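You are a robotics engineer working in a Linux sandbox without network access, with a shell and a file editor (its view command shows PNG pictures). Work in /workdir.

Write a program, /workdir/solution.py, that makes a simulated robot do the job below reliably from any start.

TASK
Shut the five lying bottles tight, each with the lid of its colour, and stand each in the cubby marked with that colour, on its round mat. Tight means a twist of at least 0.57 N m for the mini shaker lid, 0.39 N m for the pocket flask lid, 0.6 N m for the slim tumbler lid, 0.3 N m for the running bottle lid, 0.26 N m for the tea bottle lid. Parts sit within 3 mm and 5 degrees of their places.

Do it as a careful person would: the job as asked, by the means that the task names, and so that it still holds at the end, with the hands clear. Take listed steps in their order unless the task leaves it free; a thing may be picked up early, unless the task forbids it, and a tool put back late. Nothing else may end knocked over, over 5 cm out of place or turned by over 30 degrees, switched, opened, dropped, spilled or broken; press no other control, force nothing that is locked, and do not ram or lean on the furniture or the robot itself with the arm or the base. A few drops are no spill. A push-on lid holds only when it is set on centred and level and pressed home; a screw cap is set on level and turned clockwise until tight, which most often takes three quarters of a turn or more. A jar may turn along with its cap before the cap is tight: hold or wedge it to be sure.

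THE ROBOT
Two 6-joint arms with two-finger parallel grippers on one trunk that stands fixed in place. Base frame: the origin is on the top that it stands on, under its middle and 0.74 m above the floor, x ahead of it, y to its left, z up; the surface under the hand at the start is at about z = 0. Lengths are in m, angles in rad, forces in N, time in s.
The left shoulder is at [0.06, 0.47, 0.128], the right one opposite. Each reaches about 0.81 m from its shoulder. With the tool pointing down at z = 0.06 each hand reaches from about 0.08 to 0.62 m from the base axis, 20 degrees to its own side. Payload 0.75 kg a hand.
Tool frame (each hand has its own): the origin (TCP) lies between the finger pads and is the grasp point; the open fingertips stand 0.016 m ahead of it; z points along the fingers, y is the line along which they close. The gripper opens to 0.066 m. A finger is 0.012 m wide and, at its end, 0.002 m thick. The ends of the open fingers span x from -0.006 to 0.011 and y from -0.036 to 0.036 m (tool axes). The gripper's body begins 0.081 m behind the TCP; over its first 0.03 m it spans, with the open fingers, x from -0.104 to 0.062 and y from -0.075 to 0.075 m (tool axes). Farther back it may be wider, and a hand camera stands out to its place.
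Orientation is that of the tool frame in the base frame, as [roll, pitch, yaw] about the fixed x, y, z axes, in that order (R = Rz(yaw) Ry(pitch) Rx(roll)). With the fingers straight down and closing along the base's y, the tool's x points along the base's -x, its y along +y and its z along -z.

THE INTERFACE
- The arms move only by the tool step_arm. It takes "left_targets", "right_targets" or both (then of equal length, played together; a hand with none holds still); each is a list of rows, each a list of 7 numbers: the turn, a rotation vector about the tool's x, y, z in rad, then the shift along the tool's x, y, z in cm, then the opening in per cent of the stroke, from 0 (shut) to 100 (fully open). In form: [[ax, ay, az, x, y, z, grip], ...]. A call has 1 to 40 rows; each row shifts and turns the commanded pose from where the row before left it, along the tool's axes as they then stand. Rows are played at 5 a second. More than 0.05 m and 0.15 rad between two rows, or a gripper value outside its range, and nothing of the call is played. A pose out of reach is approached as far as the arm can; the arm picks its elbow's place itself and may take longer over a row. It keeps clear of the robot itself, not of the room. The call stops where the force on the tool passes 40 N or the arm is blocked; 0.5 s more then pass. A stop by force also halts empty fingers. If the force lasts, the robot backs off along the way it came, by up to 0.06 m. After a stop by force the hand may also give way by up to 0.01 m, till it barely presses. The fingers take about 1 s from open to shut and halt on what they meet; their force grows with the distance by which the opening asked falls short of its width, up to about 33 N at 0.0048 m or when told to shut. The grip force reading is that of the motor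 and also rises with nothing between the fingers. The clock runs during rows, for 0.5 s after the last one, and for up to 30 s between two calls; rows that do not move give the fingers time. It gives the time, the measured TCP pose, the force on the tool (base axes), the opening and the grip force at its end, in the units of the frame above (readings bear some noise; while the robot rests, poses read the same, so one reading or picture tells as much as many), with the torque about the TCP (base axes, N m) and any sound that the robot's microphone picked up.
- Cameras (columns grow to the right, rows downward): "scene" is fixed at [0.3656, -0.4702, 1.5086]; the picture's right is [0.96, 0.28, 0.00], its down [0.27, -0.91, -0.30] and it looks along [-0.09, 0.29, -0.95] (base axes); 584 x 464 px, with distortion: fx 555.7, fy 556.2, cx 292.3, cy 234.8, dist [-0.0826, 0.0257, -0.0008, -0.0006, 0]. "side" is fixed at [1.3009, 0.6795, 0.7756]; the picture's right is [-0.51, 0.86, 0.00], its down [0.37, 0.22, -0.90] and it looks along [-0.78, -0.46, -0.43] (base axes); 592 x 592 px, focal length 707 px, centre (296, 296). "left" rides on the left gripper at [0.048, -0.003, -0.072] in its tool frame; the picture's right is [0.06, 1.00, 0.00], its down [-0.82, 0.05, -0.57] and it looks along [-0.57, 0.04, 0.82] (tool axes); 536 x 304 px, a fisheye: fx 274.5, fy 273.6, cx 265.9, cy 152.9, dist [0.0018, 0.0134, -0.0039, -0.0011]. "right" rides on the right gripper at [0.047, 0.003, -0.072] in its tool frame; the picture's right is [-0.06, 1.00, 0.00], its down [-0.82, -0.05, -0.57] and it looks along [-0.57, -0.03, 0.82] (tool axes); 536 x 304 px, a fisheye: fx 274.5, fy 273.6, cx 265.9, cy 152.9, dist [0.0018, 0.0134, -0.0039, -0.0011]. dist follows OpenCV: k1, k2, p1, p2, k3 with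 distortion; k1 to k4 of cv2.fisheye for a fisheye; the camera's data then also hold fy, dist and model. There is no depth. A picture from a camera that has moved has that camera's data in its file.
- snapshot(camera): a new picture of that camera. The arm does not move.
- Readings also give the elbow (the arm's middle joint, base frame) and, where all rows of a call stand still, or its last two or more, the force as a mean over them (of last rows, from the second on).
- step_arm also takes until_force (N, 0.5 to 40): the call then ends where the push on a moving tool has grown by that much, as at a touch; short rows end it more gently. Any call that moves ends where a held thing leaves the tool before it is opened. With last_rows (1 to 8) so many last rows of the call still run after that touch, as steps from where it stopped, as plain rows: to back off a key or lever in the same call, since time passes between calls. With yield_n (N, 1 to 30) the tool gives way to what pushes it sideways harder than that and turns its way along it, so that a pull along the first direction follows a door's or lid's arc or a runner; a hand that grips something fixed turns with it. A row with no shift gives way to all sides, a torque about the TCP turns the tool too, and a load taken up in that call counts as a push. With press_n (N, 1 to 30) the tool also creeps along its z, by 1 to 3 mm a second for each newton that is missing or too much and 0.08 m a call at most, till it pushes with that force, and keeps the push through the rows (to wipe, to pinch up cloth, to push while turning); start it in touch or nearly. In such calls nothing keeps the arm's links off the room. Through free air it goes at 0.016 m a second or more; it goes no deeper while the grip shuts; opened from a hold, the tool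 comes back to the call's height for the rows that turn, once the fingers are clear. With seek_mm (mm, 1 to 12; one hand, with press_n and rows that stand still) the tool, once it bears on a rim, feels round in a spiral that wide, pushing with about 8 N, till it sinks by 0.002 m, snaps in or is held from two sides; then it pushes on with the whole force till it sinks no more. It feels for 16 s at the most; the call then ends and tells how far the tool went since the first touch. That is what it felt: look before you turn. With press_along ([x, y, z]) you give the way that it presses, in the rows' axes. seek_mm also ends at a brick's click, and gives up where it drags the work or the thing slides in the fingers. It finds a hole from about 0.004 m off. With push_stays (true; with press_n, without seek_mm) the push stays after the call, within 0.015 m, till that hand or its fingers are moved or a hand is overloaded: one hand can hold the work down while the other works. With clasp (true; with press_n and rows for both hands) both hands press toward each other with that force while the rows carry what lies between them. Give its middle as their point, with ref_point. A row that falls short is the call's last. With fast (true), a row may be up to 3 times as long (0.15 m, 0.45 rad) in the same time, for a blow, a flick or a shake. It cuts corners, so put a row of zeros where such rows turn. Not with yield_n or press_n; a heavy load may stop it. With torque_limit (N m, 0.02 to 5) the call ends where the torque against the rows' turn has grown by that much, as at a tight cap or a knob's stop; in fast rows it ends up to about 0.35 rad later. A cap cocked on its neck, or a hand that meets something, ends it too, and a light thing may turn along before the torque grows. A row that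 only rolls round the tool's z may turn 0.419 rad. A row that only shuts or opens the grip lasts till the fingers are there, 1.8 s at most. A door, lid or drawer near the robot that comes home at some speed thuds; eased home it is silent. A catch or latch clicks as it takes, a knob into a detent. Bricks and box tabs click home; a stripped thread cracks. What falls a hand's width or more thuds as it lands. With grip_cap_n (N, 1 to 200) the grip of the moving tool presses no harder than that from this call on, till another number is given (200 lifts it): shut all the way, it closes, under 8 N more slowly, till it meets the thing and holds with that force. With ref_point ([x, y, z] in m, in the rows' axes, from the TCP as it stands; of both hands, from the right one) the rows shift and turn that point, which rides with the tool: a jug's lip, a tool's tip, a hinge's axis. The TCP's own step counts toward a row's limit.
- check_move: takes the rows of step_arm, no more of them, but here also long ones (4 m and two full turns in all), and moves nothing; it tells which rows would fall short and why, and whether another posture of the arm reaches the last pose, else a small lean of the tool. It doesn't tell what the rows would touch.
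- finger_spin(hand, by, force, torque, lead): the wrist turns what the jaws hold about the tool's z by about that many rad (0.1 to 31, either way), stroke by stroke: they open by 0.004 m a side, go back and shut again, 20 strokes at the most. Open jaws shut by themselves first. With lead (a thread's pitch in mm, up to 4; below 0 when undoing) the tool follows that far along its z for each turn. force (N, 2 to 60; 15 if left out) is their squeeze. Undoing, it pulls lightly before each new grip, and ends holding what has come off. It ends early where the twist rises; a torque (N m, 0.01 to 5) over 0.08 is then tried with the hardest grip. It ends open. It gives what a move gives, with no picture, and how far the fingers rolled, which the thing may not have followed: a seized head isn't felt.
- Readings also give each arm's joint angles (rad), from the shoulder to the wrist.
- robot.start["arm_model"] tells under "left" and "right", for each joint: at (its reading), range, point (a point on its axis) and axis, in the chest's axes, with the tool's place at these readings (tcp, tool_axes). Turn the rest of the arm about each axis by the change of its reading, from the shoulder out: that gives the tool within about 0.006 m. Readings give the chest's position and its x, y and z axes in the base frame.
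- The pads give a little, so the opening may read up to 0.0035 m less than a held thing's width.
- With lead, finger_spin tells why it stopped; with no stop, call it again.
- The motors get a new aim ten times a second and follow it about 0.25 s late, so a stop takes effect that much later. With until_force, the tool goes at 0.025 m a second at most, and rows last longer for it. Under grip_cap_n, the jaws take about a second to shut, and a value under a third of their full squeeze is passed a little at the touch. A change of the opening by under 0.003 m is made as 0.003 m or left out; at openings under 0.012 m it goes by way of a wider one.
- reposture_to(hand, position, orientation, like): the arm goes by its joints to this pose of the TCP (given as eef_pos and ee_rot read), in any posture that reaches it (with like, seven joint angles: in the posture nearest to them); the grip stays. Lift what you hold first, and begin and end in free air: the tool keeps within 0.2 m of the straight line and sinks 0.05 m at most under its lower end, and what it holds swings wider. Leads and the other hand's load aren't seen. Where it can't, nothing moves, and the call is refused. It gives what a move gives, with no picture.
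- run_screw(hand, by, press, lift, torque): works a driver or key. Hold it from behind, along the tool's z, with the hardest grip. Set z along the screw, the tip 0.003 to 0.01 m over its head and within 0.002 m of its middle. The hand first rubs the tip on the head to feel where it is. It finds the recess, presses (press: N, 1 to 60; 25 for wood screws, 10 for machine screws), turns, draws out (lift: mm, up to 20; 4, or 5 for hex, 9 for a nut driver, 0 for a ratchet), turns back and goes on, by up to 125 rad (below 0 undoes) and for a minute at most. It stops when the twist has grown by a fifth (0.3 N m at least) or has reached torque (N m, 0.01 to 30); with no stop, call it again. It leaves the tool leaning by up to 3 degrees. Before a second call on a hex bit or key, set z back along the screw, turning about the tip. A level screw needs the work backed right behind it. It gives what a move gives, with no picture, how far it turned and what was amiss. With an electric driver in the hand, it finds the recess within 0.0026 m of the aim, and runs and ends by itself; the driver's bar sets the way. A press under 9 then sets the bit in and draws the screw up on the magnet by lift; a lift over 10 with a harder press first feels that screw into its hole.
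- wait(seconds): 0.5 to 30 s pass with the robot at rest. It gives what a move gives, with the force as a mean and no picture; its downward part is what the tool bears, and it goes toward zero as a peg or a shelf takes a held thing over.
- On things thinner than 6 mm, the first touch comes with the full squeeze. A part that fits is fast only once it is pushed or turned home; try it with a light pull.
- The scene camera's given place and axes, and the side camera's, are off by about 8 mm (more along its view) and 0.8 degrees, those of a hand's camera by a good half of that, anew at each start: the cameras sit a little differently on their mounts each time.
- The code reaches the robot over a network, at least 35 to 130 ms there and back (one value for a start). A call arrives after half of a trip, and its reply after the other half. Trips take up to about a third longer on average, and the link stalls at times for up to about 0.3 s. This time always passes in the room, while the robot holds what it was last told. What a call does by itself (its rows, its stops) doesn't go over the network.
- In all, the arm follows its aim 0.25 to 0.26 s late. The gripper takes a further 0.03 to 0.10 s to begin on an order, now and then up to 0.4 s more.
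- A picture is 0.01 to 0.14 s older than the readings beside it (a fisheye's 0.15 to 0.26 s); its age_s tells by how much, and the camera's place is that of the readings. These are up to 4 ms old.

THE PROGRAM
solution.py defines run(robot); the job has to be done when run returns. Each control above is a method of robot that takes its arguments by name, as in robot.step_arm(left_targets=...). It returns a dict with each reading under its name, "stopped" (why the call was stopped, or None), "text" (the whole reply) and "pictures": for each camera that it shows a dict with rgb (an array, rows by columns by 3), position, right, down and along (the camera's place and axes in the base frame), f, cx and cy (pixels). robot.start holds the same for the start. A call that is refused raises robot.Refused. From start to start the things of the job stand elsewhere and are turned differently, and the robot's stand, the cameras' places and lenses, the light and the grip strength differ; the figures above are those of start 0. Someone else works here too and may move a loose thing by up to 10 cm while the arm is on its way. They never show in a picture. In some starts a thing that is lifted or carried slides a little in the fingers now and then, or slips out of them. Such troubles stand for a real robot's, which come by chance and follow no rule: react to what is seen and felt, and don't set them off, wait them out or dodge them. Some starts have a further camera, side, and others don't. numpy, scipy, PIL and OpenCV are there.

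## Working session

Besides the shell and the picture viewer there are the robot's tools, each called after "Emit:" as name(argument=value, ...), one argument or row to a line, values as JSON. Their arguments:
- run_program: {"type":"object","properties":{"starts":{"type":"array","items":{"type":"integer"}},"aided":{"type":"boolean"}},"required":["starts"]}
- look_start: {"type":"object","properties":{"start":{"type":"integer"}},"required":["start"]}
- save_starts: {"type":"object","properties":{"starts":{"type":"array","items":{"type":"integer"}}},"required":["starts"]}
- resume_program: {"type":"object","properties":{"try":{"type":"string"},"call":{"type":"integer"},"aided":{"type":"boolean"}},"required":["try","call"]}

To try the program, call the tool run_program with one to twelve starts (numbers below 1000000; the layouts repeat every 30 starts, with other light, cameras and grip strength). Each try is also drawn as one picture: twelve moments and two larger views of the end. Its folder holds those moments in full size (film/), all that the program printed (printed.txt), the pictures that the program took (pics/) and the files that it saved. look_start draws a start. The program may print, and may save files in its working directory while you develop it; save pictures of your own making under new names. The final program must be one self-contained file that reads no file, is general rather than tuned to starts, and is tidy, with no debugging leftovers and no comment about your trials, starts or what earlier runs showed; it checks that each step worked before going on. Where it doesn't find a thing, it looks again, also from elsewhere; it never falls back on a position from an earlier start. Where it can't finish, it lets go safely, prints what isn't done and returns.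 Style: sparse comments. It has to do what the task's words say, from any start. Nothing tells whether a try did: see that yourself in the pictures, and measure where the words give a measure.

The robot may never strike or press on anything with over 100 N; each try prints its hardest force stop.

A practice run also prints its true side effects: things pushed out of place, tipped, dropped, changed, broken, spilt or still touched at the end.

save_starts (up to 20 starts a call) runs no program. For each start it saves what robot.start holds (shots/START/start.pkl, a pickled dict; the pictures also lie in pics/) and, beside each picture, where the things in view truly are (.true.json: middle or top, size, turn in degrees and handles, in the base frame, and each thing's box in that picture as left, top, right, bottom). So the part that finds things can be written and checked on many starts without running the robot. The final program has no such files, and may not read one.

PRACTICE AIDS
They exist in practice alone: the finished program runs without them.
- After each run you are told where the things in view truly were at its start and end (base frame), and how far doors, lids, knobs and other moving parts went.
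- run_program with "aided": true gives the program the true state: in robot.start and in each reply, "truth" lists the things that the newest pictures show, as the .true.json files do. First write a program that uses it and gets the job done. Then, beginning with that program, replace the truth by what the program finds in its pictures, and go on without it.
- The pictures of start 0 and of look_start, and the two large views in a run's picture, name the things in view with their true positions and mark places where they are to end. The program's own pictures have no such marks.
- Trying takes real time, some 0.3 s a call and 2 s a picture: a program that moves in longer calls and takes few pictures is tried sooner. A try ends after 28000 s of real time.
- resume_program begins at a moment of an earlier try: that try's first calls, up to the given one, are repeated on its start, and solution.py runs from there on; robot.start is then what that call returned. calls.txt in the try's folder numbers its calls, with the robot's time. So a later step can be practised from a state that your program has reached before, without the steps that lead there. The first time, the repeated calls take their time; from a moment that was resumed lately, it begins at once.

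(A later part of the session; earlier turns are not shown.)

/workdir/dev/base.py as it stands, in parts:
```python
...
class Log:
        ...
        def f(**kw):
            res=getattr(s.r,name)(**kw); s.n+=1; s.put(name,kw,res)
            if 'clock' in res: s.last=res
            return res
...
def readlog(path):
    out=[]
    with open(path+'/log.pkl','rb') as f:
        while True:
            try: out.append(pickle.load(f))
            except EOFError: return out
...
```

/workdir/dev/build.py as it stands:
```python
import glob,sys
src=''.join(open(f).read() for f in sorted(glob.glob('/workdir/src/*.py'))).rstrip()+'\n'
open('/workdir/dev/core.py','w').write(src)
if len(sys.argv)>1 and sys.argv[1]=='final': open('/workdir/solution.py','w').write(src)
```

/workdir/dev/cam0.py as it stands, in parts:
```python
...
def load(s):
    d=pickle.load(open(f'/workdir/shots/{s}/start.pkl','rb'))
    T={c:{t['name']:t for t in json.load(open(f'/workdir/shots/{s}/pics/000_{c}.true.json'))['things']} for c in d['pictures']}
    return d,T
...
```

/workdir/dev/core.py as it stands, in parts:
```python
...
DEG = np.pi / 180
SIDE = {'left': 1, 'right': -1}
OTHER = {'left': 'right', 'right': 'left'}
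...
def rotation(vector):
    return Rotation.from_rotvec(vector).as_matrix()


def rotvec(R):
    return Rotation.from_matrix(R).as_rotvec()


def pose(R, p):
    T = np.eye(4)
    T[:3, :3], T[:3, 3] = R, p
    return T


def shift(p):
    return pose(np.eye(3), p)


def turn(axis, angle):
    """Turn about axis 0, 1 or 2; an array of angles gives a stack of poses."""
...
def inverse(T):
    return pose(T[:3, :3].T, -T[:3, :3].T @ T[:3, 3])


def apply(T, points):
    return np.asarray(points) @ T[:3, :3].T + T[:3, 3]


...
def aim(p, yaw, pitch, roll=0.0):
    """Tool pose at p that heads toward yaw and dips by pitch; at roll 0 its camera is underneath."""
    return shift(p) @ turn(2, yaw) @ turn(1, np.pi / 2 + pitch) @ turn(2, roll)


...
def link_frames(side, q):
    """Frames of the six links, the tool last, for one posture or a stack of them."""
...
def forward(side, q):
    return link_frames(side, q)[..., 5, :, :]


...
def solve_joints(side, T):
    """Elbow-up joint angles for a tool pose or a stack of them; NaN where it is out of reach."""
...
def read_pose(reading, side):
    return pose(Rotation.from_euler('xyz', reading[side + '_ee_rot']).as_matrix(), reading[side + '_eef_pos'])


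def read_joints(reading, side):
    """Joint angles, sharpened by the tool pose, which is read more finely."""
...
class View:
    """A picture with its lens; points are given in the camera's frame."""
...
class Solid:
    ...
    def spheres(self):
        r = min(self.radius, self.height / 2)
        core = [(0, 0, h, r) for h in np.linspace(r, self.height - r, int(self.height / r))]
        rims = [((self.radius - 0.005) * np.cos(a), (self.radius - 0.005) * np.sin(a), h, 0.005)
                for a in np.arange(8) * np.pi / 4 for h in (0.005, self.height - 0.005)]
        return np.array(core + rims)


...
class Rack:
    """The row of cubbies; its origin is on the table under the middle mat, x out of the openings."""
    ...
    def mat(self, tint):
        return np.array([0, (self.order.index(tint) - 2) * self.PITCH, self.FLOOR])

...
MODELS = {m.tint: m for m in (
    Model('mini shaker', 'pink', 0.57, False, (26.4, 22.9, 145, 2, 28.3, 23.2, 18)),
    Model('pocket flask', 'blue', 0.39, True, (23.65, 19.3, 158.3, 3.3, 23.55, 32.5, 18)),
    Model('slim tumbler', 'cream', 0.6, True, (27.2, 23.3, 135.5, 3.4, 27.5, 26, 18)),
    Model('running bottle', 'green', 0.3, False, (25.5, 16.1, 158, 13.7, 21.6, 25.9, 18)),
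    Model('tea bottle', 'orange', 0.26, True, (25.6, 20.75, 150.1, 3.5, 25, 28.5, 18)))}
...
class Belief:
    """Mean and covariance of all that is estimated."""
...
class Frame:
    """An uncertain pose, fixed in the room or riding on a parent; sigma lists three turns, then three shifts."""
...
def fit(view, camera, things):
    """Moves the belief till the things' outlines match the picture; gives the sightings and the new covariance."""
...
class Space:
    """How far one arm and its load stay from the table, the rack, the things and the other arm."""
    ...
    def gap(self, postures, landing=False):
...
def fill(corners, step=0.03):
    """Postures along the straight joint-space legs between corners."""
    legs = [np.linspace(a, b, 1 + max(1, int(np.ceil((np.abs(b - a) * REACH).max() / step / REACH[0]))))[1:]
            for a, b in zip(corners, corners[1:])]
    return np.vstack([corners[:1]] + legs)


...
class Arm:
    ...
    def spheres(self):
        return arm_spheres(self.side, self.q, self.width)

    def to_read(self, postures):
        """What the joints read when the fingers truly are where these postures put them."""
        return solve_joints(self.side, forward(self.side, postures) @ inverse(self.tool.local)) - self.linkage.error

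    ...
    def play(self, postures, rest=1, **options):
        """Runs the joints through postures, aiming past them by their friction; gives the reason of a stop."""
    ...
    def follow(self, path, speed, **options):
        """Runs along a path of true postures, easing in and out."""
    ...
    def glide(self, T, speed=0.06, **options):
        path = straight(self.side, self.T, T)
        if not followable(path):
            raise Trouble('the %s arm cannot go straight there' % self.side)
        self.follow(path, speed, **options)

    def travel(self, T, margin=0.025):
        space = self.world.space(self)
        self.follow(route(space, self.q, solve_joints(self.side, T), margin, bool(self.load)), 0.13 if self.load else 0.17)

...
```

View /workdir/pics/m.png

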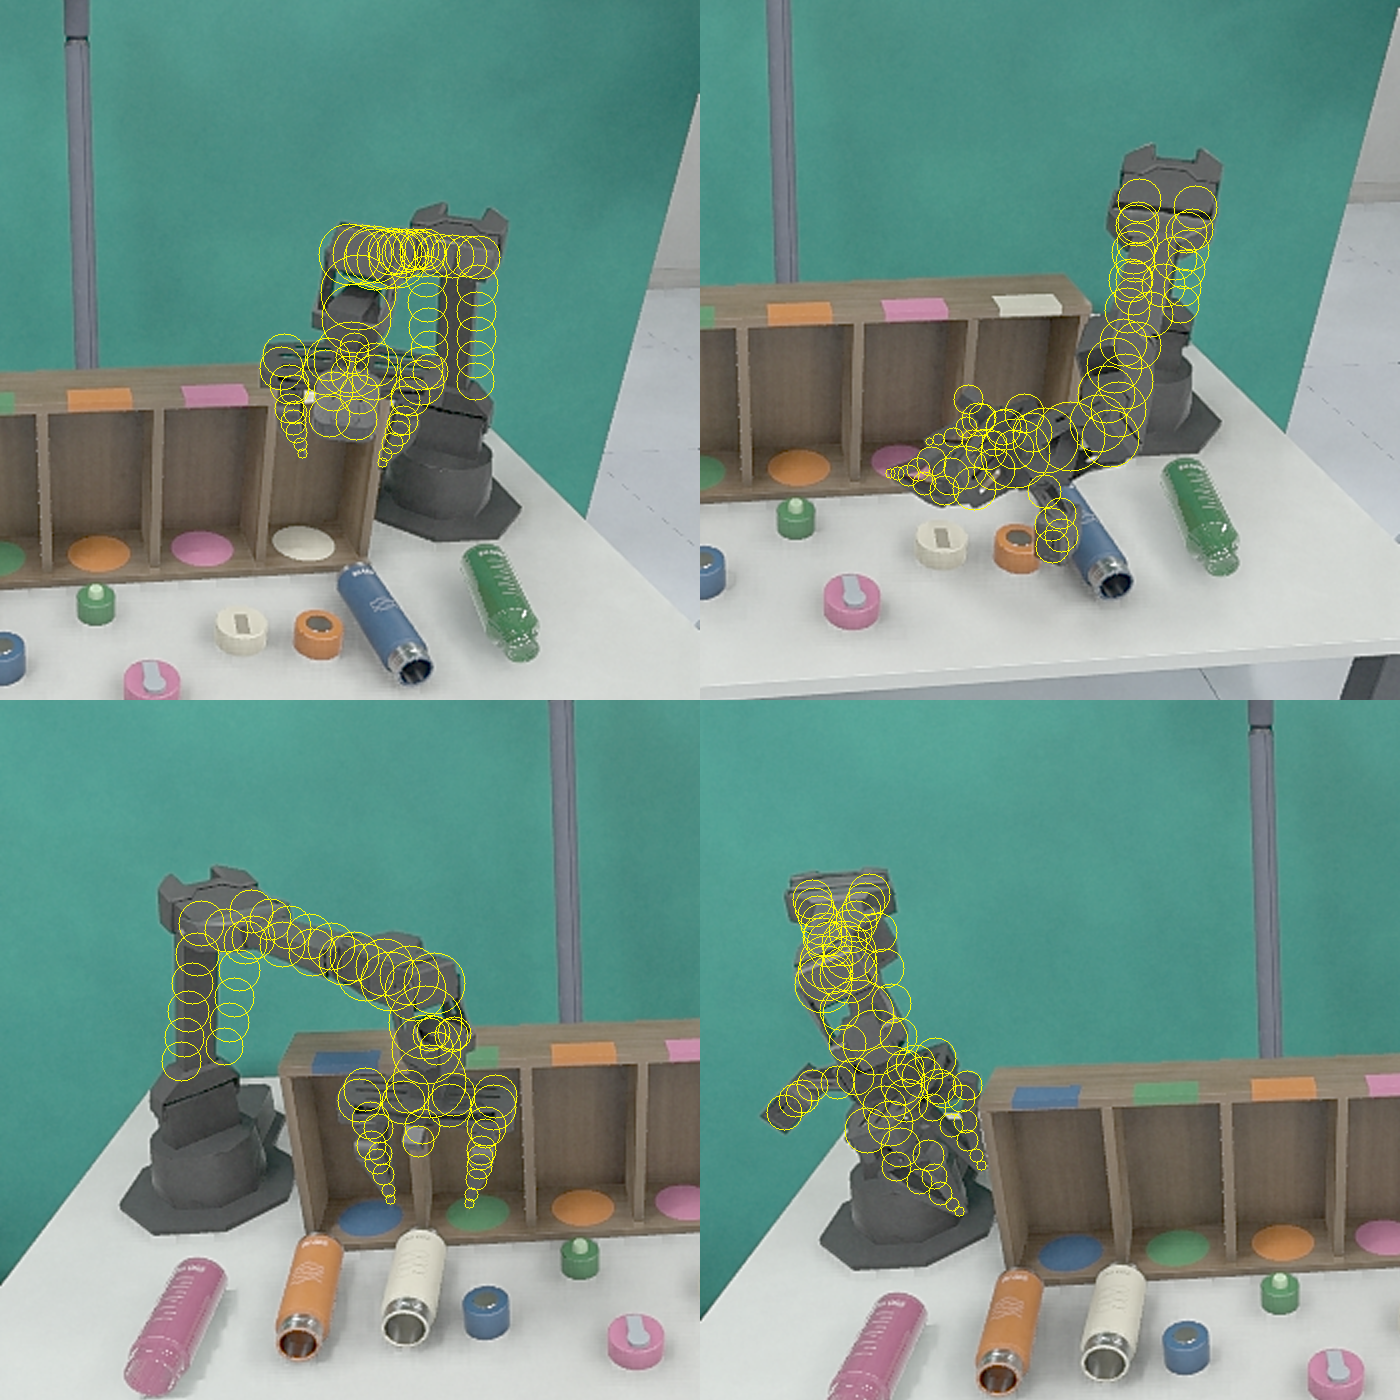

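```bash
cd /workdir/dev; cat > t7.py <<'EOF'
from core import *
np.set_printoptions(precision=2,suppress=True,linewidth=200)
class F: pass
order=['blue','green','orange','pink','cream']
for rx,ry in ((.214,0),(.214,.05),(.164,0),(.164,.05)):
    rack=F(); rack.T=shift([rx,ry,0]); rack.shape=Rack(order)
    for tint in order:
        m=MODELS[tint]; p=apply(rack.T,rack.shape.mat(tint))
        for side in SIDE:
          for roll in (np.pi,0):
            res=[]
            for h in (.06,.075,.09,.105,.12):
              if h>m.bottle.height-.03: continue
              for pitch in range(0,61,5):
                G=aim([0,0,h],0,pitch*DEG,roll)
                sp=Space(side,.066,rack,[],None,(inverse(G),m.shut))
                yaws=np.arange(130,231,5)*DEG
                T=shift(p)@turn(2,yaws)@G
                g=np.min([sp.gap(solve_joints(side,shift([dx,0,.004])@T),True) for dx in (0,.03,.06,.09)],0)
                k=g.argmax(); res.append((round(g[k]*1000,1),h,pitch,round(yaws[k]/DEG)))
            res.sort(reverse=True)
            if res[0][0]>-5: print(rx,ry,tint,side,'top' if roll else 'under',res[:3],[r for r in res if r[1]==.09][:1])
EOF
python3 t7.py | sed 's/np.float64//g'
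```

```text
0.214 0 blue right top [((0.7), 0.09, 15, 180), ((0.7), 0.075, 15, 180), ((-1.1), 0.12, 20, 180)] [((0.7), 0.09, 15, 180)]
0.214 0 blue right under [((0.9), 0.09, 15, 180), ((0.9), 0.075, 15, 180), ((0.9), 0.06, 15, 180)] [((0.9), 0.09, 15, 180)]
0.214 0 green right top [((-3.9), 0.105, 30, 180), ((-4.1), 0.105, 40, 180), ((-4.1), 0.105, 35, 180)] [((-4.1), 0.09, 45, 180)]
0.214 0 green right under [((-3.8), 0.12, 30, 180), ((-3.8), 0.105, 30, 180), ((-4.1), 0.12, 45, 180)] [((-4.1), 0.09, 35, 180)]
0.214 0 pink left top [((-3.9), 0.105, 30, 180), ((-4.1), 0.105, 40, 180), ((-4.1), 0.105, 35, 180)] [((-4.1), 0.09, 45, 180)]
0.214 0 pink left under [((-3.8), 0.105, 30, 180), ((-4.1), 0.105, 45, 180), ((-4.1), 0.105, 40, 180)] [((-4.1), 0.09, 35, 180)]
0.214 0 cream left top [((0.7), 0.09, 15, 180), ((0.7), 0.075, 15, 180), ((-1.1), 0.105, 20, 180)] [((0.7), 0.09, 15, 180)]
0.214 0 cream left under [((0.9), 0.09, 15, 180), ((0.9), 0.075, 15, 180), ((0.9), 0.06, 15, 180)] [((0.9), 0.09, 15, 180)]
0.214 0.05 blue right top [((0.7), 0.075, 15, 180), ((-1.1), 0.105, 20, 180), ((-1.1), 0.09, 20, 180)] [((-1.1), 0.09, 20, 180)]
0.214 0.05 blue right under [((0.9), 0.075, 15, 180), ((0.9), 0.06, 15, 180), ((-0.9), 0.105, 20, 180)] [((-0.9), 0.09, 20, 180)]
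0.214 0.05 green right top [((-4.1), 0.105, 40, 180), ((-4.1), 0.105, 35, 180), ((-4.1), 0.09, 45, 180)] [((-4.1), 0.09, 45, 180)]
0.214 0.05 green right under [((-4.1), 0.12, 45, 180), ((-4.1), 0.12, 40, 180), ((-4.1), 0.12, 35, 180)] [((-4.1), 0.09, 35, 180)]
0.214 0.05 pink left top [((-4.1), 0.105, 40, 180), ((-4.1), 0.09, 45, 180), ((-4.1), 0.09, 40, 180)] [((-4.1), 0.09, 45, 180)]
0.214 0.05 pink left under [((-4.1), 0.105, 45, 180), ((-4.1), 0.105, 40, 180), ((-5.8), 0.105, 35, 180)] [((-6.5), 0.09, 40, 180)]
0.214 0.05 cream left top [((0.7), 0.09, 15, 180), ((-1.0), 0.075, 15, 180), ((-1.1), 0.105, 20, 180)] [((0.7), 0.09, 15, 180)]
0.214 0.05 cream left under [((0.9), 0.09, 15, 180), ((-0.9), 0.105, 20, 180), ((-0.9), 0.09, 20, 180)] [((0.9), 0.09, 15, 180)]
0.164 0 blue right top [((0.9), 0.12, 10, 180), ((0.9), 0.105, 10, 180), ((0.9), 0.09, 10, 180)] [((0.9), 0.09, 10, 180)]
0.164 0 blue right under [((0.9), 0.12, 15, 180), ((0.9), 0.12, 10, 180), ((0.9), 0.105, 15, 180)] [((0.9), 0.09, 15, 180)]
0.164 0 green right top [((0.7), 0.12, 15, 180), ((-1.1), 0.12, 20, 180), ((-1.1), 0.105, 20, 180)] [((-1.1), 0.09, 20, 180)]
0.164 0 green right under [((0.9), 0.12, 15, 180), ((-0.9), 0.12, 20, 180), ((-0.9), 0.105, 20, 180)] [((-0.9), 0.09, 20, 180)]
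0.164 0 pink left top [((-1.1), 0.105, 20, 180), ((-1.1), 0.09, 20, 180), ((-1.8), 0.105, 15, 180)] [((-1.1), 0.09, 20, 180)]
0.164 0 pink left under [((-0.9), 0.105, 20, 180), ((-0.9), 0.09, 20, 180), ((-1.8), 0.105, 15, 180)] [((-0.9), 0.09, 20, 180)]
0.164 0 cream left top [((0.9), 0.105, 10, 180), ((0.9), 0.09, 10, 180), ((0.9), 0.09, 5, 180)] [((0.9), 0.09, 10, 180)]
0.164 0 cream left under [((0.9), 0.105, 15, 180), ((0.9), 0.105, 10, 180), ((0.9), 0.09, 15, 180)] [((0.9), 0.09, 15, 180)]
0.164 0.05 blue right top [((0.9), 0.12, 10, 180), ((0.9), 0.105, 10, 180), ((0.9), 0.09, 10, 180)] [((0.9), 0.09, 10, 180)]
0.164 0.05 blue right under [((0.9), 0.12, 15, 180), ((0.9), 0.12, 10, 180), ((0.9), 0.105, 15, 180)] [((0.9), 0.09, 15, 180)]
0.164 0.05 green right top [((0.7), 0.12, 15, 180), ((-1.1), 0.12, 20, 180), ((-1.1), 0.105, 20, 180)] [((-1.1), 0.09, 20, 180)]
0.164 0.05 green right under [((0.9), 0.12, 15, 180), ((-0.9), 0.12, 20, 180), ((-0.9), 0.105, 20, 180)] [((-0.9), 0.09, 20, 180)]
0.164 0.05 pink left top [((-4.1), 0.105, 40, 180), ((-4.1), 0.09, 45, 180), ((-4.1), 0.09, 40, 180)] [((-4.1), 0.09, 45, 180)]
0.164 0.05 pink left under [((-4.1), 0.105, 45, 180), ((-4.1), 0.105, 40, 180), ((-5.0), 0.105, 35, 180)] [((-6.5), 0.09, 40, 180)]
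0.164 0.05 cream left top [((0.9), 0.105, 10, 180), ((0.9), 0.09, 10, 180), ((0.9), 0.09, 5, 180)] [((0.9), 0.09, 10, 180)]
0.164 0.05 cream left under [((0.9), 0.105, 15, 180), ((0.9), 0.105, 10, 180), ((0.9), 0.09, 15, 180)] [((0.9), 0.09, 15, 180)]
```

```bash
cd /workdir
cat > dev/aid.py <<'EOF'
"""dev world initialised from the truth"""
from core import *
from base import Log
import pickle
np.set_printoptions(precision=2,suppress=True,linewidth=200)
COL={m.name:t for t,m in MODELS.items()}
def truth_frame(t):
    c=np.array(t['centre'],float)
    if 'lid' in t['name']: return MODELS[COL[t['name'][:-4]]].lid,shift([c[0],c[1],t['foot_top_z'][0]])
    b=MODELS[COL[t['name']]].bottle; T=turn(2,(t['yaw']-90)*DEG)@turn(1,t['tilt']*DEG)
    return b,shift(c-T[:3,2]*b.height/2)@T
def diff(A,B): return np.r_[(B[:3,3]-A[:3,3])*1000,rotvec(B[:3,:3]@A[:3,:3].T)/DEG]
class Aid:
    def __init__(s,robot,rx,ry):
        s.robot=Log(robot); st=s.reading=robot.start; B=s.belief=Belief(); s.arms={h:Arm(s,h) for h in SIDE}; s.cams={}; s.white={}; s.things={}
        for t in st.get('truth',[]):
            sh,T=truth_frame(t); s.things[t['name']]=Frame(B,T,[0,0,.01*('lid' not in t['name']),.0005,.0005,0],shape=sh)
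        s.rack=Frame(B,shift([rx,ry,0]),[0,0,.002,.001,.001,0],shape=Rack(['blue','green','orange','pink','cream']))
        for c,p in st['pictures'].items():
            v=View(p); s.white[c]=v.white
            if c in SIDE:
                tool=s.arms[c].tool; s.cams[c]=Frame(B,inverse(read_pose(st,c))@v.stated,[.3*DEG]*3+[.005]*3,tool); S,B.P=fit(v,s.cams[c],[tool])
            else: s.cams[c]=Frame(B,v.stated,[.6*DEG]*3+[.008]*3)
            S,B.P=fit(v,s.cams[c],[s.rack,*s.things.values()])
    def look(s,c,only=None):
        r=s.robot.snapshot(camera=c); s.truth={t['name']:t for t in r.get('truth',[])}; v=View(r['pictures'][c],s.white[c])
        T0=s.cams[c].T; S,s.belief.P=fit(v,s.cams[c],only or [s.rack,*s.things.values()])
        print(s.robot.n,'look',c,'innov',diff(T0,s.cams[c].T),[(int(x.support),int(x.against)) for x in S.values()]); return S
    def space(s,arm,ignore=()):
        o=s.arms[OTHER[arm.side]]
        return Space(arm.side,arm.width,s.rack,[(t.T,t.shape) for t in s.things.values() if t is not arm.load and t not in ignore],o.spheres(),arm.load and (arm.load.local,arm.load.shape))
EOF
cat > solution.py <<'EOF'
import sys; sys.path.insert(0,'/workdir/dev')
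from aid import *
def run(robot):
    w=Aid(robot,.214,0)
    for h in SIDE:
        a=w.arms[h]; s=SIDE[h]
        T=aim([.40,.35*s,.25],0,105*DEG); a.travel(T); print('err',diff(T,a.T)); w.look(h)
        T=aim([.38,.15*s,.25],-30*s*DEG,90*DEG); a.travel(T); print('err',diff(T,a.T)); w.look(h)
        for k in range(4): a.glide(T); print('  err',diff(T,a.T),a.lag*1000)
        # upper arm down onto the corner of the rack, forearm held high
        q=np.array([55*DEG,30*DEG,55*DEG,0,1.3,0]); a.travel(forward(h,q)); w.look(h)
        for k in range(60):
            q[1]+=.6*DEG; q[2]-=.6*DEG
            t=a.to_read(q[None])[0]; st=a.play([t],1)
            print(h,'elev',round(90-11.23-a.q[1]/DEG,2),'want',round(90-11.23-q[1]/DEG,2),'F',a.force,st) if k>12 else 0
            if st or q[1]-a.q[1]>.8*DEG and k>3 or q[1]>60*DEG: break
        w.robot.snapshot(camera='side')
        q[1]-=15*DEG; a.follow(fill([a.q,q]),.05)
        a.travel(aim([.35,.5*s,.3],0,90*DEG))
EOF
python3 - <<'EOF'
import sys; sys.path.insert(0,'/workdir/dev')
from core import *
for h in SIDE:
  for q2,q3 in ((30,55),(45,40),(60,25)):
    F=link_frames(h,np.array([55*DEG,q2*DEG,q3*DEG,0,1.3,0])); print(h,F[[2,4,5],:3,3].round(3).tolist())
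EOF
```

```text
left [[0.176, 0.305, 0.358], [0.347, 0.06, 0.384], [0.387, 0.003, 0.197]]
left [[0.206, 0.262, 0.298], [0.377, 0.017, 0.324], [0.417, -0.04, 0.137]]
left [[0.226, 0.233, 0.226], [0.398, -0.012, 0.253], [0.438, -0.069, 0.066]]
right [[0.176, -0.305, 0.358], [0.347, -0.06, 0.384], [0.387, -0.003, 0.197]]
right [[0.206, -0.262, 0.298], [0.377, -0.017, 0.324], [0.417, 0.04, 0.137]]
right [[0.226, -0.233, 0.226], [0.398, 0.012, 0.253], [0.438, 0.069, 0.066]]
```

```bash
cd /workdir; sed -i 's/30\*DEG,55\*DEG,0,1.3,0/30*DEG,45*DEG,0,.9,0/; s/q\[1\]>60\*DEG/q[1]>55*DEG/' solution.py; python3 dev/build.py
```

```text
(no output)
```

Emit:
run_program(
  starts=[0],
  aided=true,
)

```text
start 0: the program crashed; ended at 107 s after 95 calls; force stops 0; side effects: none; picture: runs/006_start0/film.png
truly, at the start (base frame, m): mini shaker middle [0.358, -0.395, 0.028], turned 95.0 degrees; pocket flask middle [0.397, 0.337, 0.024], turned 95.0 degrees; slim tumbler middle [0.408, -0.161, 0.027], turned 103.0 degrees; running bottle middle [0.332, 0.479, 0.027], turned 101.0 degrees; tea bottle middle [0.372, -0.262, 0.026], turned 93.0 degrees; mini shaker lid middle [0.35, 0.063, 0.015], turned 98.0 degrees; pocket flask lid middle [0.422, -0.07, 0.016], turned 97.0 degrees; slim tumbler lid middle [0.328, 0.161, 0.014], turned 100.0 degrees; running bottle lid middle [0.451, 0.048, 0.018], turned 98.0 degrees; tea bottle lid middle [0.384, 0.258, 0.014], turned 94.0 degrees
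truly, at the end (base frame, m): mini shaker middle [0.358, -0.395, 0.028], turned 95.0 degrees; pocket flask middle [0.397, 0.337, 0.024], turned 95.0 degrees; slim tumbler middle [0.408, -0.161, 0.027], turned 103.0 degrees; running bottle middle [0.332, 0.479, 0.027], turned 101.0 degrees; tea bottle middle [0.372, -0.262, 0.026], turned 93.0 degrees; mini shaker lid middle [0.35, 0.063, 0.015], turned 98.0 degrees; pocket flask lid middle [0.422, -0.07, 0.016], turned 97.0 degrees; slim tumbler lid middle [0.328, 0.161, 0.014], turned 100.0 degrees; running bottle lid middle [0.451, 0.048, 0.018], turned 98.0 degrees; tea bottle lid middle [0.384, 0.258, 0.014], turned 94.0 degrees
8  0.36] [(21, 0), (13, 0), (3, 0), (57, 0), (0, 0), (26, 0), (28, 1), (26, 3), (29, 0), (9, 0), (0, 0)]
  err [ 0.61  1.21 -6.26 -0.74  0.58  0.28] [-3.4  -9.5   8.   -1.33 -3.4  -2.04]
  err [-0.45  0.34 -0.36 -0.01 -0.06  0.2 ] [-3.4  -8.75  5.1   3.4  -0.96  5.5 ]
  err [-0.8  -0.76  0.63 -0.15  0.16  0.18] [-3.03  3.85 -7.56  3.25 -2.63  5.5 ]
  err [ 0.43  0.35  1.3   0.29 -0.14 -0.34] [-2.05  9.5   0.25  1.08 -1.67  0.93]
55 look right innov [ 0.41 -0.12  0.46  0.06 -0.08 -0.06] [(4, 0)]
right elev 40.01 want 40.37 F [ -7.6 -12.6  -5.6] None
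right elev 39.83 want 39.77 F [-0.6 -0.2  2. ] None
right elev 38.94 want 39.17 F [-13.1 -15.6  -6.8] None
right elev 37.88 want 38.57 F [-12.  -15.3  -6.8] None
right elev 37.87 want 37.97 F [-1.8 -2.8 -0.9] None
right elev 37.17 want 37.37 F [-10.2 -14.4  -5.6] None
right elev 36.28 want 36.77 F [-11.9 -14.9  -6.6] None
right elev 35.84 want 36.17 F [-7.5 -9.8 -3.4] None
right elev 34.55 want 35.57 F [-11.3 -16.   -7.9] None
right elev 34.49 want 34.97 F [ 8.4 12.2  3.7] None
right elev 34.26 want 34.37 F [-10.6 -16.1  -6.1] None
right elev 33.97 want 33.77 F [-11.3 -15.8  -6.7] None
right elev 31.88 want 33.17 F [6.8 9.9 3.4] None
right elev 31.85 want 32.57 F [12.6 15.7  5.1] None
right elev 31.94 want 31.97 F [ 2.9  4.2 -2.8] None
right elev 31.95 want 31.37 F [1.5 2.4 4.3] None
right elev 31.06 want 30.77 F [-4.3 -5.6  0.4] None
right elev 29.99 want 30.17 F [-12.2 -16.5  -4.9] None
right elev 28.83 want 29.57 F [-4.5 -5.9  0. ] None
right elev 28.81 want 28.97 F [ -9.3 -13.1  -4.7] None
right elev 27.22 want 28.37 F [-10.5 -13.   -3.9] None
right elev 27.15 want 27.77 F [6.8 9.3 2.9] None
right elev 27.19 want 27.17 F [-0.8 -0.5 -1. ] None
right elev 26.77 want 26.57 F [-3.5 -5.   0.6] None
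right elev 26.88 want 25.97 F [-15.7 -22.4  -2.9] None
Traceback (most recent call last):
  File "solution.py", line 18, in run
    q[1]-=15*DEG; a.follow(fill([a.q,q]),.05)
                  ~~~~~~~~^^^^^^^^^^^^^^^^^^^
  File "/workdir/dev/core.py", line 781, in follow
    raise Trouble('the %s arm was stopped: %s' % (self.side, stopped))
core.Trouble: the right arm was stopped: stopped in row 2 (right hand): the arm was blocked (upper arm on something outside); the commanded pose is now the measured one
```

```bash
cd /workdir; grep -n "" runs/006_start0/printed.txt | head -75 | cut -c1-200
```

```text
1:err [ 3.26 -0.42 -3.18  0.35  0.15  0.29]
2:2 look left innov [ 0.34  0.71  1.03 -0.34  0.07 -0.34] [(72, 0), (47, 0), (29, 0), (15, 0), (24, 0), (32, 0), (23, 3)]
3:err [ 1.45 -1.35 -5.12  1.12  0.2   0.22]
4:4 look left innov [-1.02  0.85  1.01 -0.29  0.06 -0.3 ] [(21, 3), (0, 0), (22, 0), (6, 0), (7, 0), (31, 1), (0, 0), (8, 0), (27, 1), (14, 0)]
5:  err [ 1.21 -2.77 -5.32  0.42  0.04 -0.31] [-3.4  -9.5   8.    3.4   2.11 -3.45]
6:  err [-0.72 -1.9  -3.91  0.45  0.42 -0.32] [-3.4  -9.5   8.    3.07 -0.06  1.64]
7:  err [-1.05 -1.71  1.67 -0.41 -0.28 -0.13] [-2.24 -4.66  7.94  1.44  2.24  2.66]
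8:  err [-0.68 -0.11  1.73 -0.14 -0.21 -0.08] [-2.12  9.5   6.32 -1.05  3.4  -0.5 ]
9:10 look left innov [0. 0. 0. 0. 0. 0.] []
10:left elev 40.36 want 40.37 F [ 1.6 -2.6  4. ] None
11:left elev 38.82 want 39.77 F [-10.5  15.8  -7.4] None
12:left elev 38.86 want 39.17 F [ 2.  -1.7  2.7] None
13:left elev 38.43 want 38.57 F [-4.8  6.  -0.3] None
14:left elev 37.91 want 37.97 F [-11.2  16.   -6.8] None
15:left elev 37.48 want 37.37 F [-9.9 14.9 -6.3] None
16:left elev 36.31 want 36.77 F [-12.5  17.3  -6.9] None
17:left elev 35.4 want 36.17 F [-11.7  16.2  -7.3] None
18:left elev 35.33 want 35.57 F [ 0.9 -1.9 -0.3] None
19:left elev 34.76 want 34.97 F [-5.5  8.  -2.6] None
20:left elev 33.75 want 34.37 F [-11.3  16.3  -5.8] None
21:left elev 33.53 want 33.77 F [ 5.4 -8.   4.7] None
22:left elev 31.87 want 33.17 F [-9.  11.5 -4. ] None
23:left elev 31.9 want 32.57 F [ 10.4 -15.8   4.2] None
24:left elev 31.91 want 31.97 F [-0.3  0.  -2. ] None
25:left elev 31.64 want 31.37 F [-9.6 15.5 -5.8] None
26:left elev 30.66 want 30.77 F [ 6.3 -8.5  3.8] None
27:left elev 30.41 want 30.17 F [-15.6  22.2  -6.2] None
28:left elev 30.43 want 29.57 F [-18.4  28.1  -5.4] None
29:err [ 2.29  1.27 -3.65  0.5   0.49  0.44]
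30:47 look right innov [ 1.08 -1.87 -1.18 -0.07  0.11 -0.22] [(58, 0), (41, 0), (48, 1), (18, 0), (28, 0), (28, 0)]
31:err [ 2.37 -0.32 -4.22 -0.15  0.65 -0.41]
32:49 look right innov [-2.39  2.2   0.87 -0.14  0.08  0.36] [(21, 0), (13, 0), (3, 0), (57, 0), (0, 0), (26, 0), (28, 1), (26, 3), (29, 0), (9, 0), (0, 0)]
33:  err [ 0.61  1.21 -6.26 -0.74  0.58  0.28] [-3.4  -9.5   8.   -1.33 -3.4  -2.04]
34:  err [-0.45  0.34 -0.36 -0.01 -0.06  0.2 ] [-3.4  -8.75  5.1   3.4  -0.96  5.5 ]
35:  err [-0.8  -0.76  0.63 -0.15  0.16  0.18] [-3.03  3.85 -7.56  3.25 -2.63  5.5 ]
36:  err [ 0.43  0.35  1.3   0.29 -0.14 -0.34] [-2.05  9.5   0.25  1.08 -1.67  0.93]
37:55 look right innov [ 0.41 -0.12  0.46  0.06 -0.08 -0.06] [(4, 0)]
38:right elev 40.01 want 40.37 F [ -7.6 -12.6  -5.6] None
39:right elev 39.83 want 39.77 F [-0.6 -0.2  2. ] None
40:right elev 38.94 want 39.17 F [-13.1 -15.6  -6.8] None
41:right elev 37.88 want 38.57 F [-12.  -15.3  -6.8] None
42:right elev 37.87 want 37.97 F [-1.8 -2.8 -0.9] None
43:right elev 37.17 want 37.37 F [-10.2 -14.4  -5.6] None
44:right elev 36.28 want 36.77 F [-11.9 -14.9  -6.6] None
45:right elev 35.84 want 36.17 F [-7.5 -9.8 -3.4] None
46:right elev 34.55 want 35.57 F [-11.3 -16.   -7.9] None
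47:right elev 34.49 want 34.97 F [ 8.4 12.2  3.7] None
48:right elev 34.26 want 34.37 F [-10.6 -16.1  -6.1] None
49:right elev 33.97 want 33.77 F [-11.3 -15.8  -6.7] None
50:right elev 31.88 want 33.17 F [6.8 9.9 3.4] None
51:right elev 31.85 want 32.57 F [12.6 15.7  5.1] None
52:right elev 31.94 want 31.97 F [ 2.9  4.2 -2.8] None
53:right elev 31.95 want 31.37 F [1.5 2.4 4.3] None
54:right elev 31.06 want 30.77 F [-4.3 -5.6  0.4] None
55:right elev 29.99 want 30.17 F [-12.2 -16.5  -4.9] None
56:right elev 28.83 want 29.57 F [-4.5 -5.9  0. ] None
57:right elev 28.81 want 28.97 F [ -9.3 -13.1  -4.7] None
58:right elev 27.22 want 28.37 F [-10.5 -13.   -3.9] None
59:right elev 27.15 want 27.77 F [6.8 9.3 2.9] None
60:right elev 27.19 want 27.17 F [-0.8 -0.5 -1. ] None
61:right elev 26.77 want 26.57 F [-3.5 -5.   0.6] None
62:right elev 26.88 want 25.97 F [-15.7 -22.4  -2.9] None
63:Traceback (most recent call last):
64:  File "<frozen runpy>", line 203, in _run_module_as_main
65:  File "<frozen runpy>", line 88, in _run_code
68:  File "solution.py", line 18, in run
69:    q[1]-=15*DEG; a.follow(fill([a.q,q]),.05)
70:                  ~~~~~~~~^^^^^^^^^^^^^^^^^^^
71:  File "/workdir/dev/core.py", line 781, in follow
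72:    raise Trouble('the %s arm was stopped: %s' % (self.side, stopped))
73:core.Trouble: the right arm was stopped: stopped in row 2 (right hand): the arm was blocked (upper arm on something outside); the commanded pose is now the measured one
```

View /workdir/runs/006_start0/film.png

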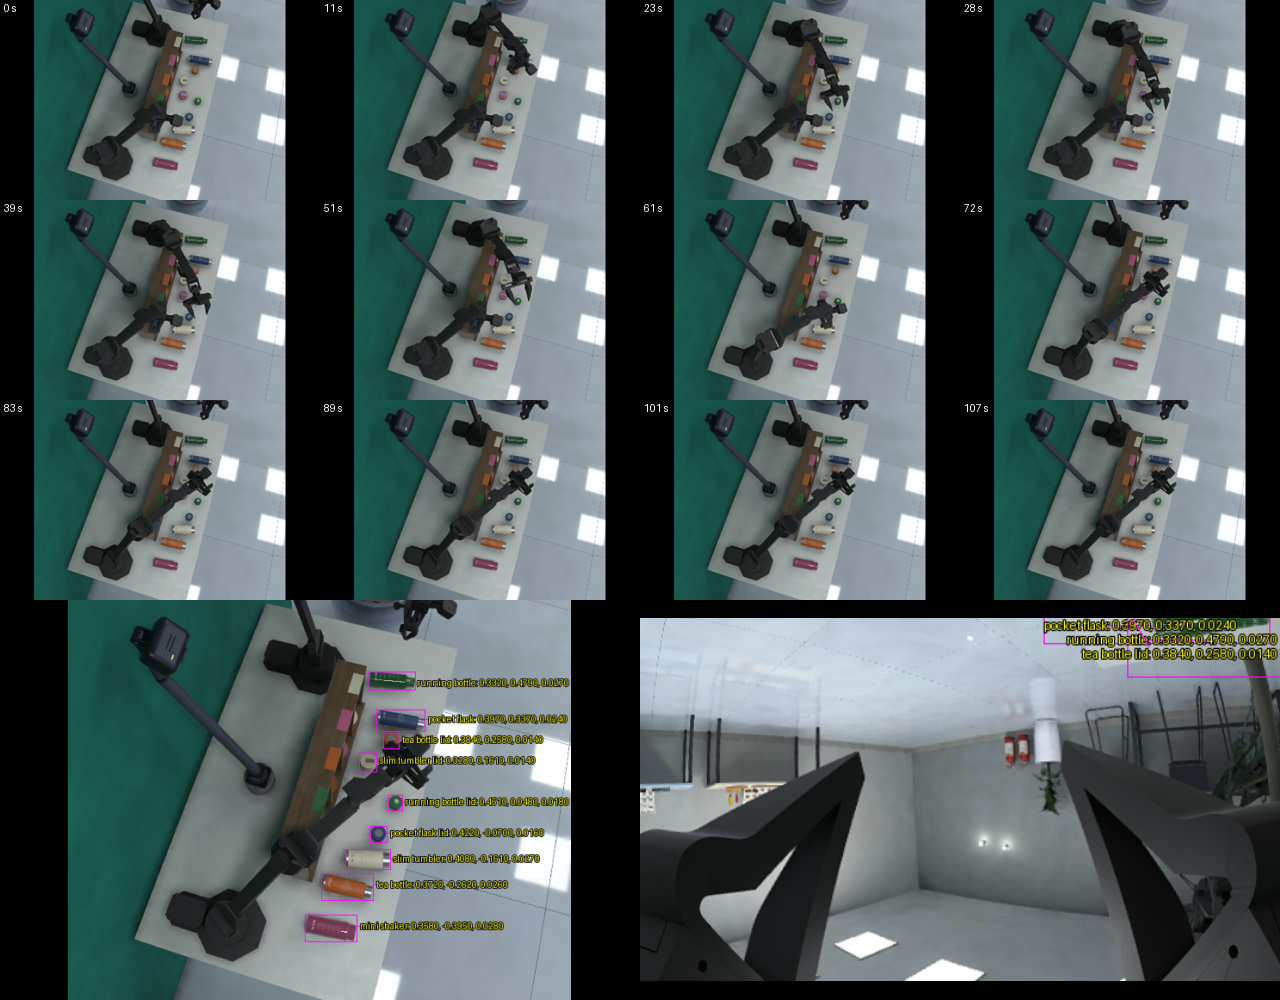

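```bash
cd /workdir/dev; cat > jl.py <<'EOF'
from core import *
from base import readlog
import sys
np.set_printoptions(precision=1,suppress=True,linewidth=220)
L=readlog('/workdir/runs/'+sys.argv[1]); st=L[0][3]; lo,hi=map(int,sys.argv[2:4])
C={h:read_pose(st,h) for h in SIDE}; Q={h:read_joints(st,h) for h in SIDE}
for n,name,kw,res in L:
    for h in SIDE:
        if name=='step_arm' and h+'_targets' in kw:
            c0=solve_joints(h,C[h])
            for r in kw[h+'_targets']: C[h]=C[h]@pose(rotation(r[:3]),np.array(r[3:6])/100)
            q=read_joints(res,h); qc=solve_joints(h,C[h]); f=lambda v:' '.join('%6.1f'%x for x in (v*1000).clip(-999,999))
            if lo<=n<=hi: print(n,h[0],'dcmd',f(qc-c0),'| dq',f(q-Q[h]),'| lag',f(qc-q),'|',np.array(res[h+'_contact_force']))
            Q[h]=q
EOF
python3 jl.py 006_start0 1 45
```

```text
1 l dcmd  326.3  503.7 -280.9   36.6  -13.6  370.6 | dq  327.8  508.0 -280.8   29.9  -12.0  369.8 | lag   -1.5   -4.3   -0.1    6.7   -1.6    0.4 | [-9.2  4.3 -4.9]
3 l dcmd  494.5  172.3 -270.8  -89.5 -151.8  -57.1 | dq  494.2  176.4 -272.1  -90.7 -141.1  -49.8 | lag   -1.3   -8.4    1.1    7.9  -12.3   -6.9 | [-6.6  8.3 -5. ]
5 l dcmd   -6.4  -13.7   10.1    7.2   -6.6   -1.7 | dq   -0.0    0.1    3.5    2.8  -11.9   -3.6 | lag   -7.7  -22.2    7.7   12.3   -7.1   -4.9 | [ 3.5 -5.   2. ]
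6 l dcmd   -4.6  -12.9    2.0    4.9    6.5    5.4 | dq   -1.8   -3.9    0.2    5.1    8.9    0.4 | lag  -10.5  -31.1    9.5   12.1   -9.5    0.1 | [ 4.3 -4.9 -0.5]
7 l dcmd   -4.4   -9.6    1.7    0.8   -6.0    4.1 | dq   -5.4  -14.3    1.4    2.3   -8.1    3.1 | lag   -9.5  -26.5    9.8   10.6   -7.4    1.0 | [ 8.5 -8.9  5.2]
8 l dcmd   -4.6   18.3   -2.1   -5.3    6.4   -4.8 | dq   -4.9   -0.3    0.1   -2.8    4.7   -1.7 | lag   -9.2   -7.9    7.6    8.2   -5.7   -2.1 | [ 1.8 -2.9  3.9]
9 l dcmd  180.1  183.6 -259.4  -10.5 -874.6 -264.8 | dq  170.6  184.8 -247.4  -16.2 -874.4 -264.0 | lag    0.3   -9.1   -4.4   14.0   -5.9   -2.9 | [ 0.7 -1.7  2.3]
11 l dcmd   10.8   11.3  -10.8   12.8    7.2    3.2 | dq    9.2    5.5   -0.3   12.9   -1.3   -0.8 | lag    1.9   -3.3  -14.9   13.9    2.5    1.2 | [-5.8  9.4 -4.3]
12 l dcmd    1.5   14.6  -14.5    1.3    5.8    5.6 | dq    1.5   21.4  -22.6   -2.4   15.5    4.6 | lag    1.9  -10.1   -6.7   17.6   -7.2    2.2 | [-8.9 14.9 -7.6]
13 l dcmd   -0.9   10.7  -10.9    3.5   -8.6   -7.2 | dq    0.5   13.8  -16.7    6.9   -1.0    0.3 | lag    0.4  -13.3   -0.9   14.2  -14.9   -5.4 | [-6.6 11.6 -4.7]
14 l dcmd   -5.1    1.7    5.2   -6.4   -7.8   -2.9 | dq   -0.1    0.4    0.2   -4.7  -15.3   -1.3 | lag   -4.5  -11.9    4.1   12.5   -7.4   -6.9 | [-1.1  0.1  2.5]
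15 l dcmd   -0.8   19.9  -23.4    3.5    6.9   -1.5 | dq   -0.4   13.4   -1.6   -0.7    0.9   -0.4 | lag   -4.8   -5.5  -17.6   16.7   -1.4   -8.0 | [-10.9  14.   -7.1]
16 l dcmd   -0.6   10.7  -15.8    2.6    5.9   -1.1 | dq    0.1   11.1  -19.3    0.5    7.4   -1.1 | lag   -5.5   -5.9  -14.1   18.8   -2.9   -8.1 | [-9.7 14.6 -8.1]
17 l dcmd   -0.6   10.8  -11.1    1.3   -3.0   -0.1 | dq   -0.1   16.8  -22.1   -0.5    6.3    0.8 | lag   -6.0  -11.9   -3.1   20.6  -12.2   -9.0 | [-9.5 15.4 -8. ]
18 l dcmd   -0.5    4.7    4.8    1.9   -6.7   -1.1 | dq   -0.2    8.6   -3.2    0.1   -1.6    0.0 | lag   -6.4  -15.8    4.9   22.4  -17.3  -10.2 | [-10.6  14.3  -7.3]
19 l dcmd   -0.5   17.1  -19.3    1.7   -5.0   -0.9 | dq   -0.6   11.4   -9.4   17.9  -10.4  -11.5 | lag   -6.3  -10.1   -4.9    6.2  -11.8    0.3 | [-10.8  13.5  -6.2]
20 l dcmd   -0.6   10.8  -11.3  -15.7    6.3   11.3 | dq   -0.9   14.0  -16.7  -19.9    7.2    6.1 | lag   -5.9  -13.3    0.5   10.4  -12.7    5.5 | [-10.1  15.   -7.6]
21 l dcmd   -0.9   -8.9    6.2    5.8   -6.5    4.1 | dq    0.7   -0.6   -1.9    2.1   -0.0    5.2 | lag   -7.5  -21.6    8.6   14.1  -19.2    4.4 | [-4.5  5.6 -2.8]
22 l dcmd   -0.4   28.9  -24.1    1.3   -1.2   -2.5 | dq   -0.3   17.6  -12.6   -0.1   -8.3    0.9 | lag   -7.6  -10.3   -2.9   15.5  -12.1    1.0 | [-9.2 15.  -5.7]
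23 l dcmd   -0.5   10.9  -11.3    1.5    6.5   -5.0 | dq   -0.7   11.9  -15.4    4.0    9.1   -2.1 | lag   -7.4  -11.3    1.2   13.0  -14.7   -2.0 | [-9.2 12.4 -4.3]
24 l dcmd   -0.5    5.1    4.5   -6.4   -5.4    0.6 | dq    0.2    0.8   -0.5  -12.9   -9.5    0.4 | lag   -8.1   -7.0    6.3   19.5  -10.6   -1.7 | [ 1.6 -2.6  4. ]
25 l dcmd   -0.5   16.7  -25.7   10.2    6.3   -0.5 | dq   -0.5   26.8  -30.6   15.8   13.3   -0.3 | lag   -8.1  -17.1   11.2   13.9  -17.6   -2.0 | [-10.5  15.8  -7.4]
26 l dcmd   -0.6   -8.6   11.3   -5.6   -6.7    0.2 | dq    0.1   -0.8    0.2   -9.3   -6.3    0.6 | lag   -8.7  -24.8   22.3   17.6  -18.1   -2.4 | [ 2.  -1.7  2.7]
27 l dcmd   -0.1   25.0   -1.4    5.7   -0.1   -1.7 | dq   -0.3    7.8   17.4    9.2   -9.2    0.3 | lag   -8.5   -7.7    3.5   14.2   -9.0   -4.4 | [-4.8  6.  -0.3]
28 l dcmd   -0.6   10.1  -27.4   -6.0    7.5   -1.6 | dq   -2.8    8.9  -15.0    2.5    7.5   -7.8 | lag   -6.3   -6.4   -9.0    5.7   -9.0    1.8 | [-11.2  16.   -6.8]
29 l dcmd   -1.5   10.4  -23.2   -6.8    1.3   11.1 | dq    0.0    7.8  -17.1  -18.5   -1.4   12.3 | lag   -7.9   -3.8  -15.1   17.5   -6.4    0.7 | [-9.9 14.9 -6.3]
30 l dcmd   -0.9   12.7  -17.6   10.7    3.0  -10.9 | dq   -0.2   20.4  -34.5   11.7   12.4   -0.4 | lag   -8.6  -11.4    1.9   16.5  -15.7   -9.8 | [-12.5  17.3  -6.9]
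31 l dcmd   -0.0   11.6    5.1    0.7   -8.3   -5.0 | dq   -0.4   16.0    0.9   -2.1   -6.1   -2.7 | lag   -8.2  -15.8    6.1   19.3  -17.9  -12.2 | [-11.7  16.2  -7.3]
32 l dcmd   -0.6  -10.0  -17.4    2.3   -5.2   -2.2 | dq   -1.3    1.2  -21.3   11.8   -3.6  -13.5 | lag   -7.5  -26.9   10.0    9.8  -19.5   -0.8 | [ 0.9 -1.9 -0.3]
33 l dcmd    0.2   27.7    1.8   -9.7    1.8   11.1 | dq   -0.4   10.1   14.4   -5.9  -11.9    0.8 | lag   -6.9   -9.3   -2.6    6.0   -5.8    9.5 | [-5.5  8.  -2.6]
34 l dcmd    0.1   10.4  -27.2   -4.3   11.3   10.4 | dq    0.0   17.8  -32.6  -11.1   12.6   10.8 | lag   -6.9  -16.7    2.8   12.7   -7.1    9.1 | [-11.3  16.3  -5.8]
35 l dcmd   -0.0   -4.2    6.3    6.5   -0.6   -1.4 | dq   -0.3    3.8   -5.3    0.7    5.2    5.0 | lag   -6.6  -24.7   14.4   18.5  -12.9    2.7 | [ 5.4 -8.   4.7]
36 l dcmd    0.5   25.7  -18.1    5.6   -4.8   -9.5 | dq   -0.5   29.1  -30.0    8.8    8.3   -0.5 | lag   -5.6  -28.1   26.4   15.4  -26.0   -6.3 | [-9.  11.5 -4. ]
37 l dcmd    0.5  -12.0   17.1   -5.8  -13.3   -5.0 | dq    0.2   -0.5   23.2   -2.7  -23.2  -10.5 | lag   -5.3  -39.7   20.3   12.2  -16.0   -0.7 | [ 10.4 -15.8   4.2]
38 l dcmd    0.0   -3.0  -23.9    1.2    7.1   11.1 | dq    0.4   -0.2  -19.1   -1.4   11.4    7.3 | lag   -5.6  -42.5   15.4   14.7  -20.3    3.1 | [-0.3  0.  -2. ]
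39 l dcmd    0.2   29.6  -12.3    5.0   -3.5   -5.3 | dq   -0.5    5.1   -1.1    1.6  -17.9    0.2 | lag   -4.9  -17.9    4.2   18.2   -5.9   -2.4 | [-9.6 15.5 -5.8]
40 l dcmd    0.3   14.8  -17.0    0.0   15.3   -5.5 | dq    0.4   17.0  -18.7   -2.5   15.6    0.6 | lag   -5.0  -20.1    5.9   20.7   -6.2   -8.5 | [ 6.3 -8.5  3.8]
41 l dcmd   -0.1   10.4  -10.4    2.3    1.0   -2.6 | dq   -0.4    4.0  -23.4   11.1   12.2   -9.5 | lag   -4.7  -13.7   18.8   11.8  -17.5   -1.6 | [-15.6  22.2  -6.2]
42 l dcmd    0.4   16.1    3.2   -8.2  -10.1   10.9 | dq   -0.1   -0.2    1.0  -13.3   -5.5    3.3 | lag   -4.2    2.6   21.1   16.9  -22.0    6.0 | [-18.4  28.1  -5.4]
44 l dcmd   -1.0 -286.1   42.3    6.1  -25.7    4.0 | dq    4.4 -242.0   46.6    9.4  -32.7   10.6 | lag   -9.5  -41.5   16.9   13.7  -15.0   -0.5 | [ 10.1 -15.4   8.6]
45 l dcmd -999.0 -782.2  999.0   13.8  922.2 -138.4 | dq -999.0 -813.5  999.0   30.9  910.5 -129.7 | lag  -10.2  -10.1   10.5   -3.5   -3.3   -9.3 | [ 7.  -0.4  4.7]
```

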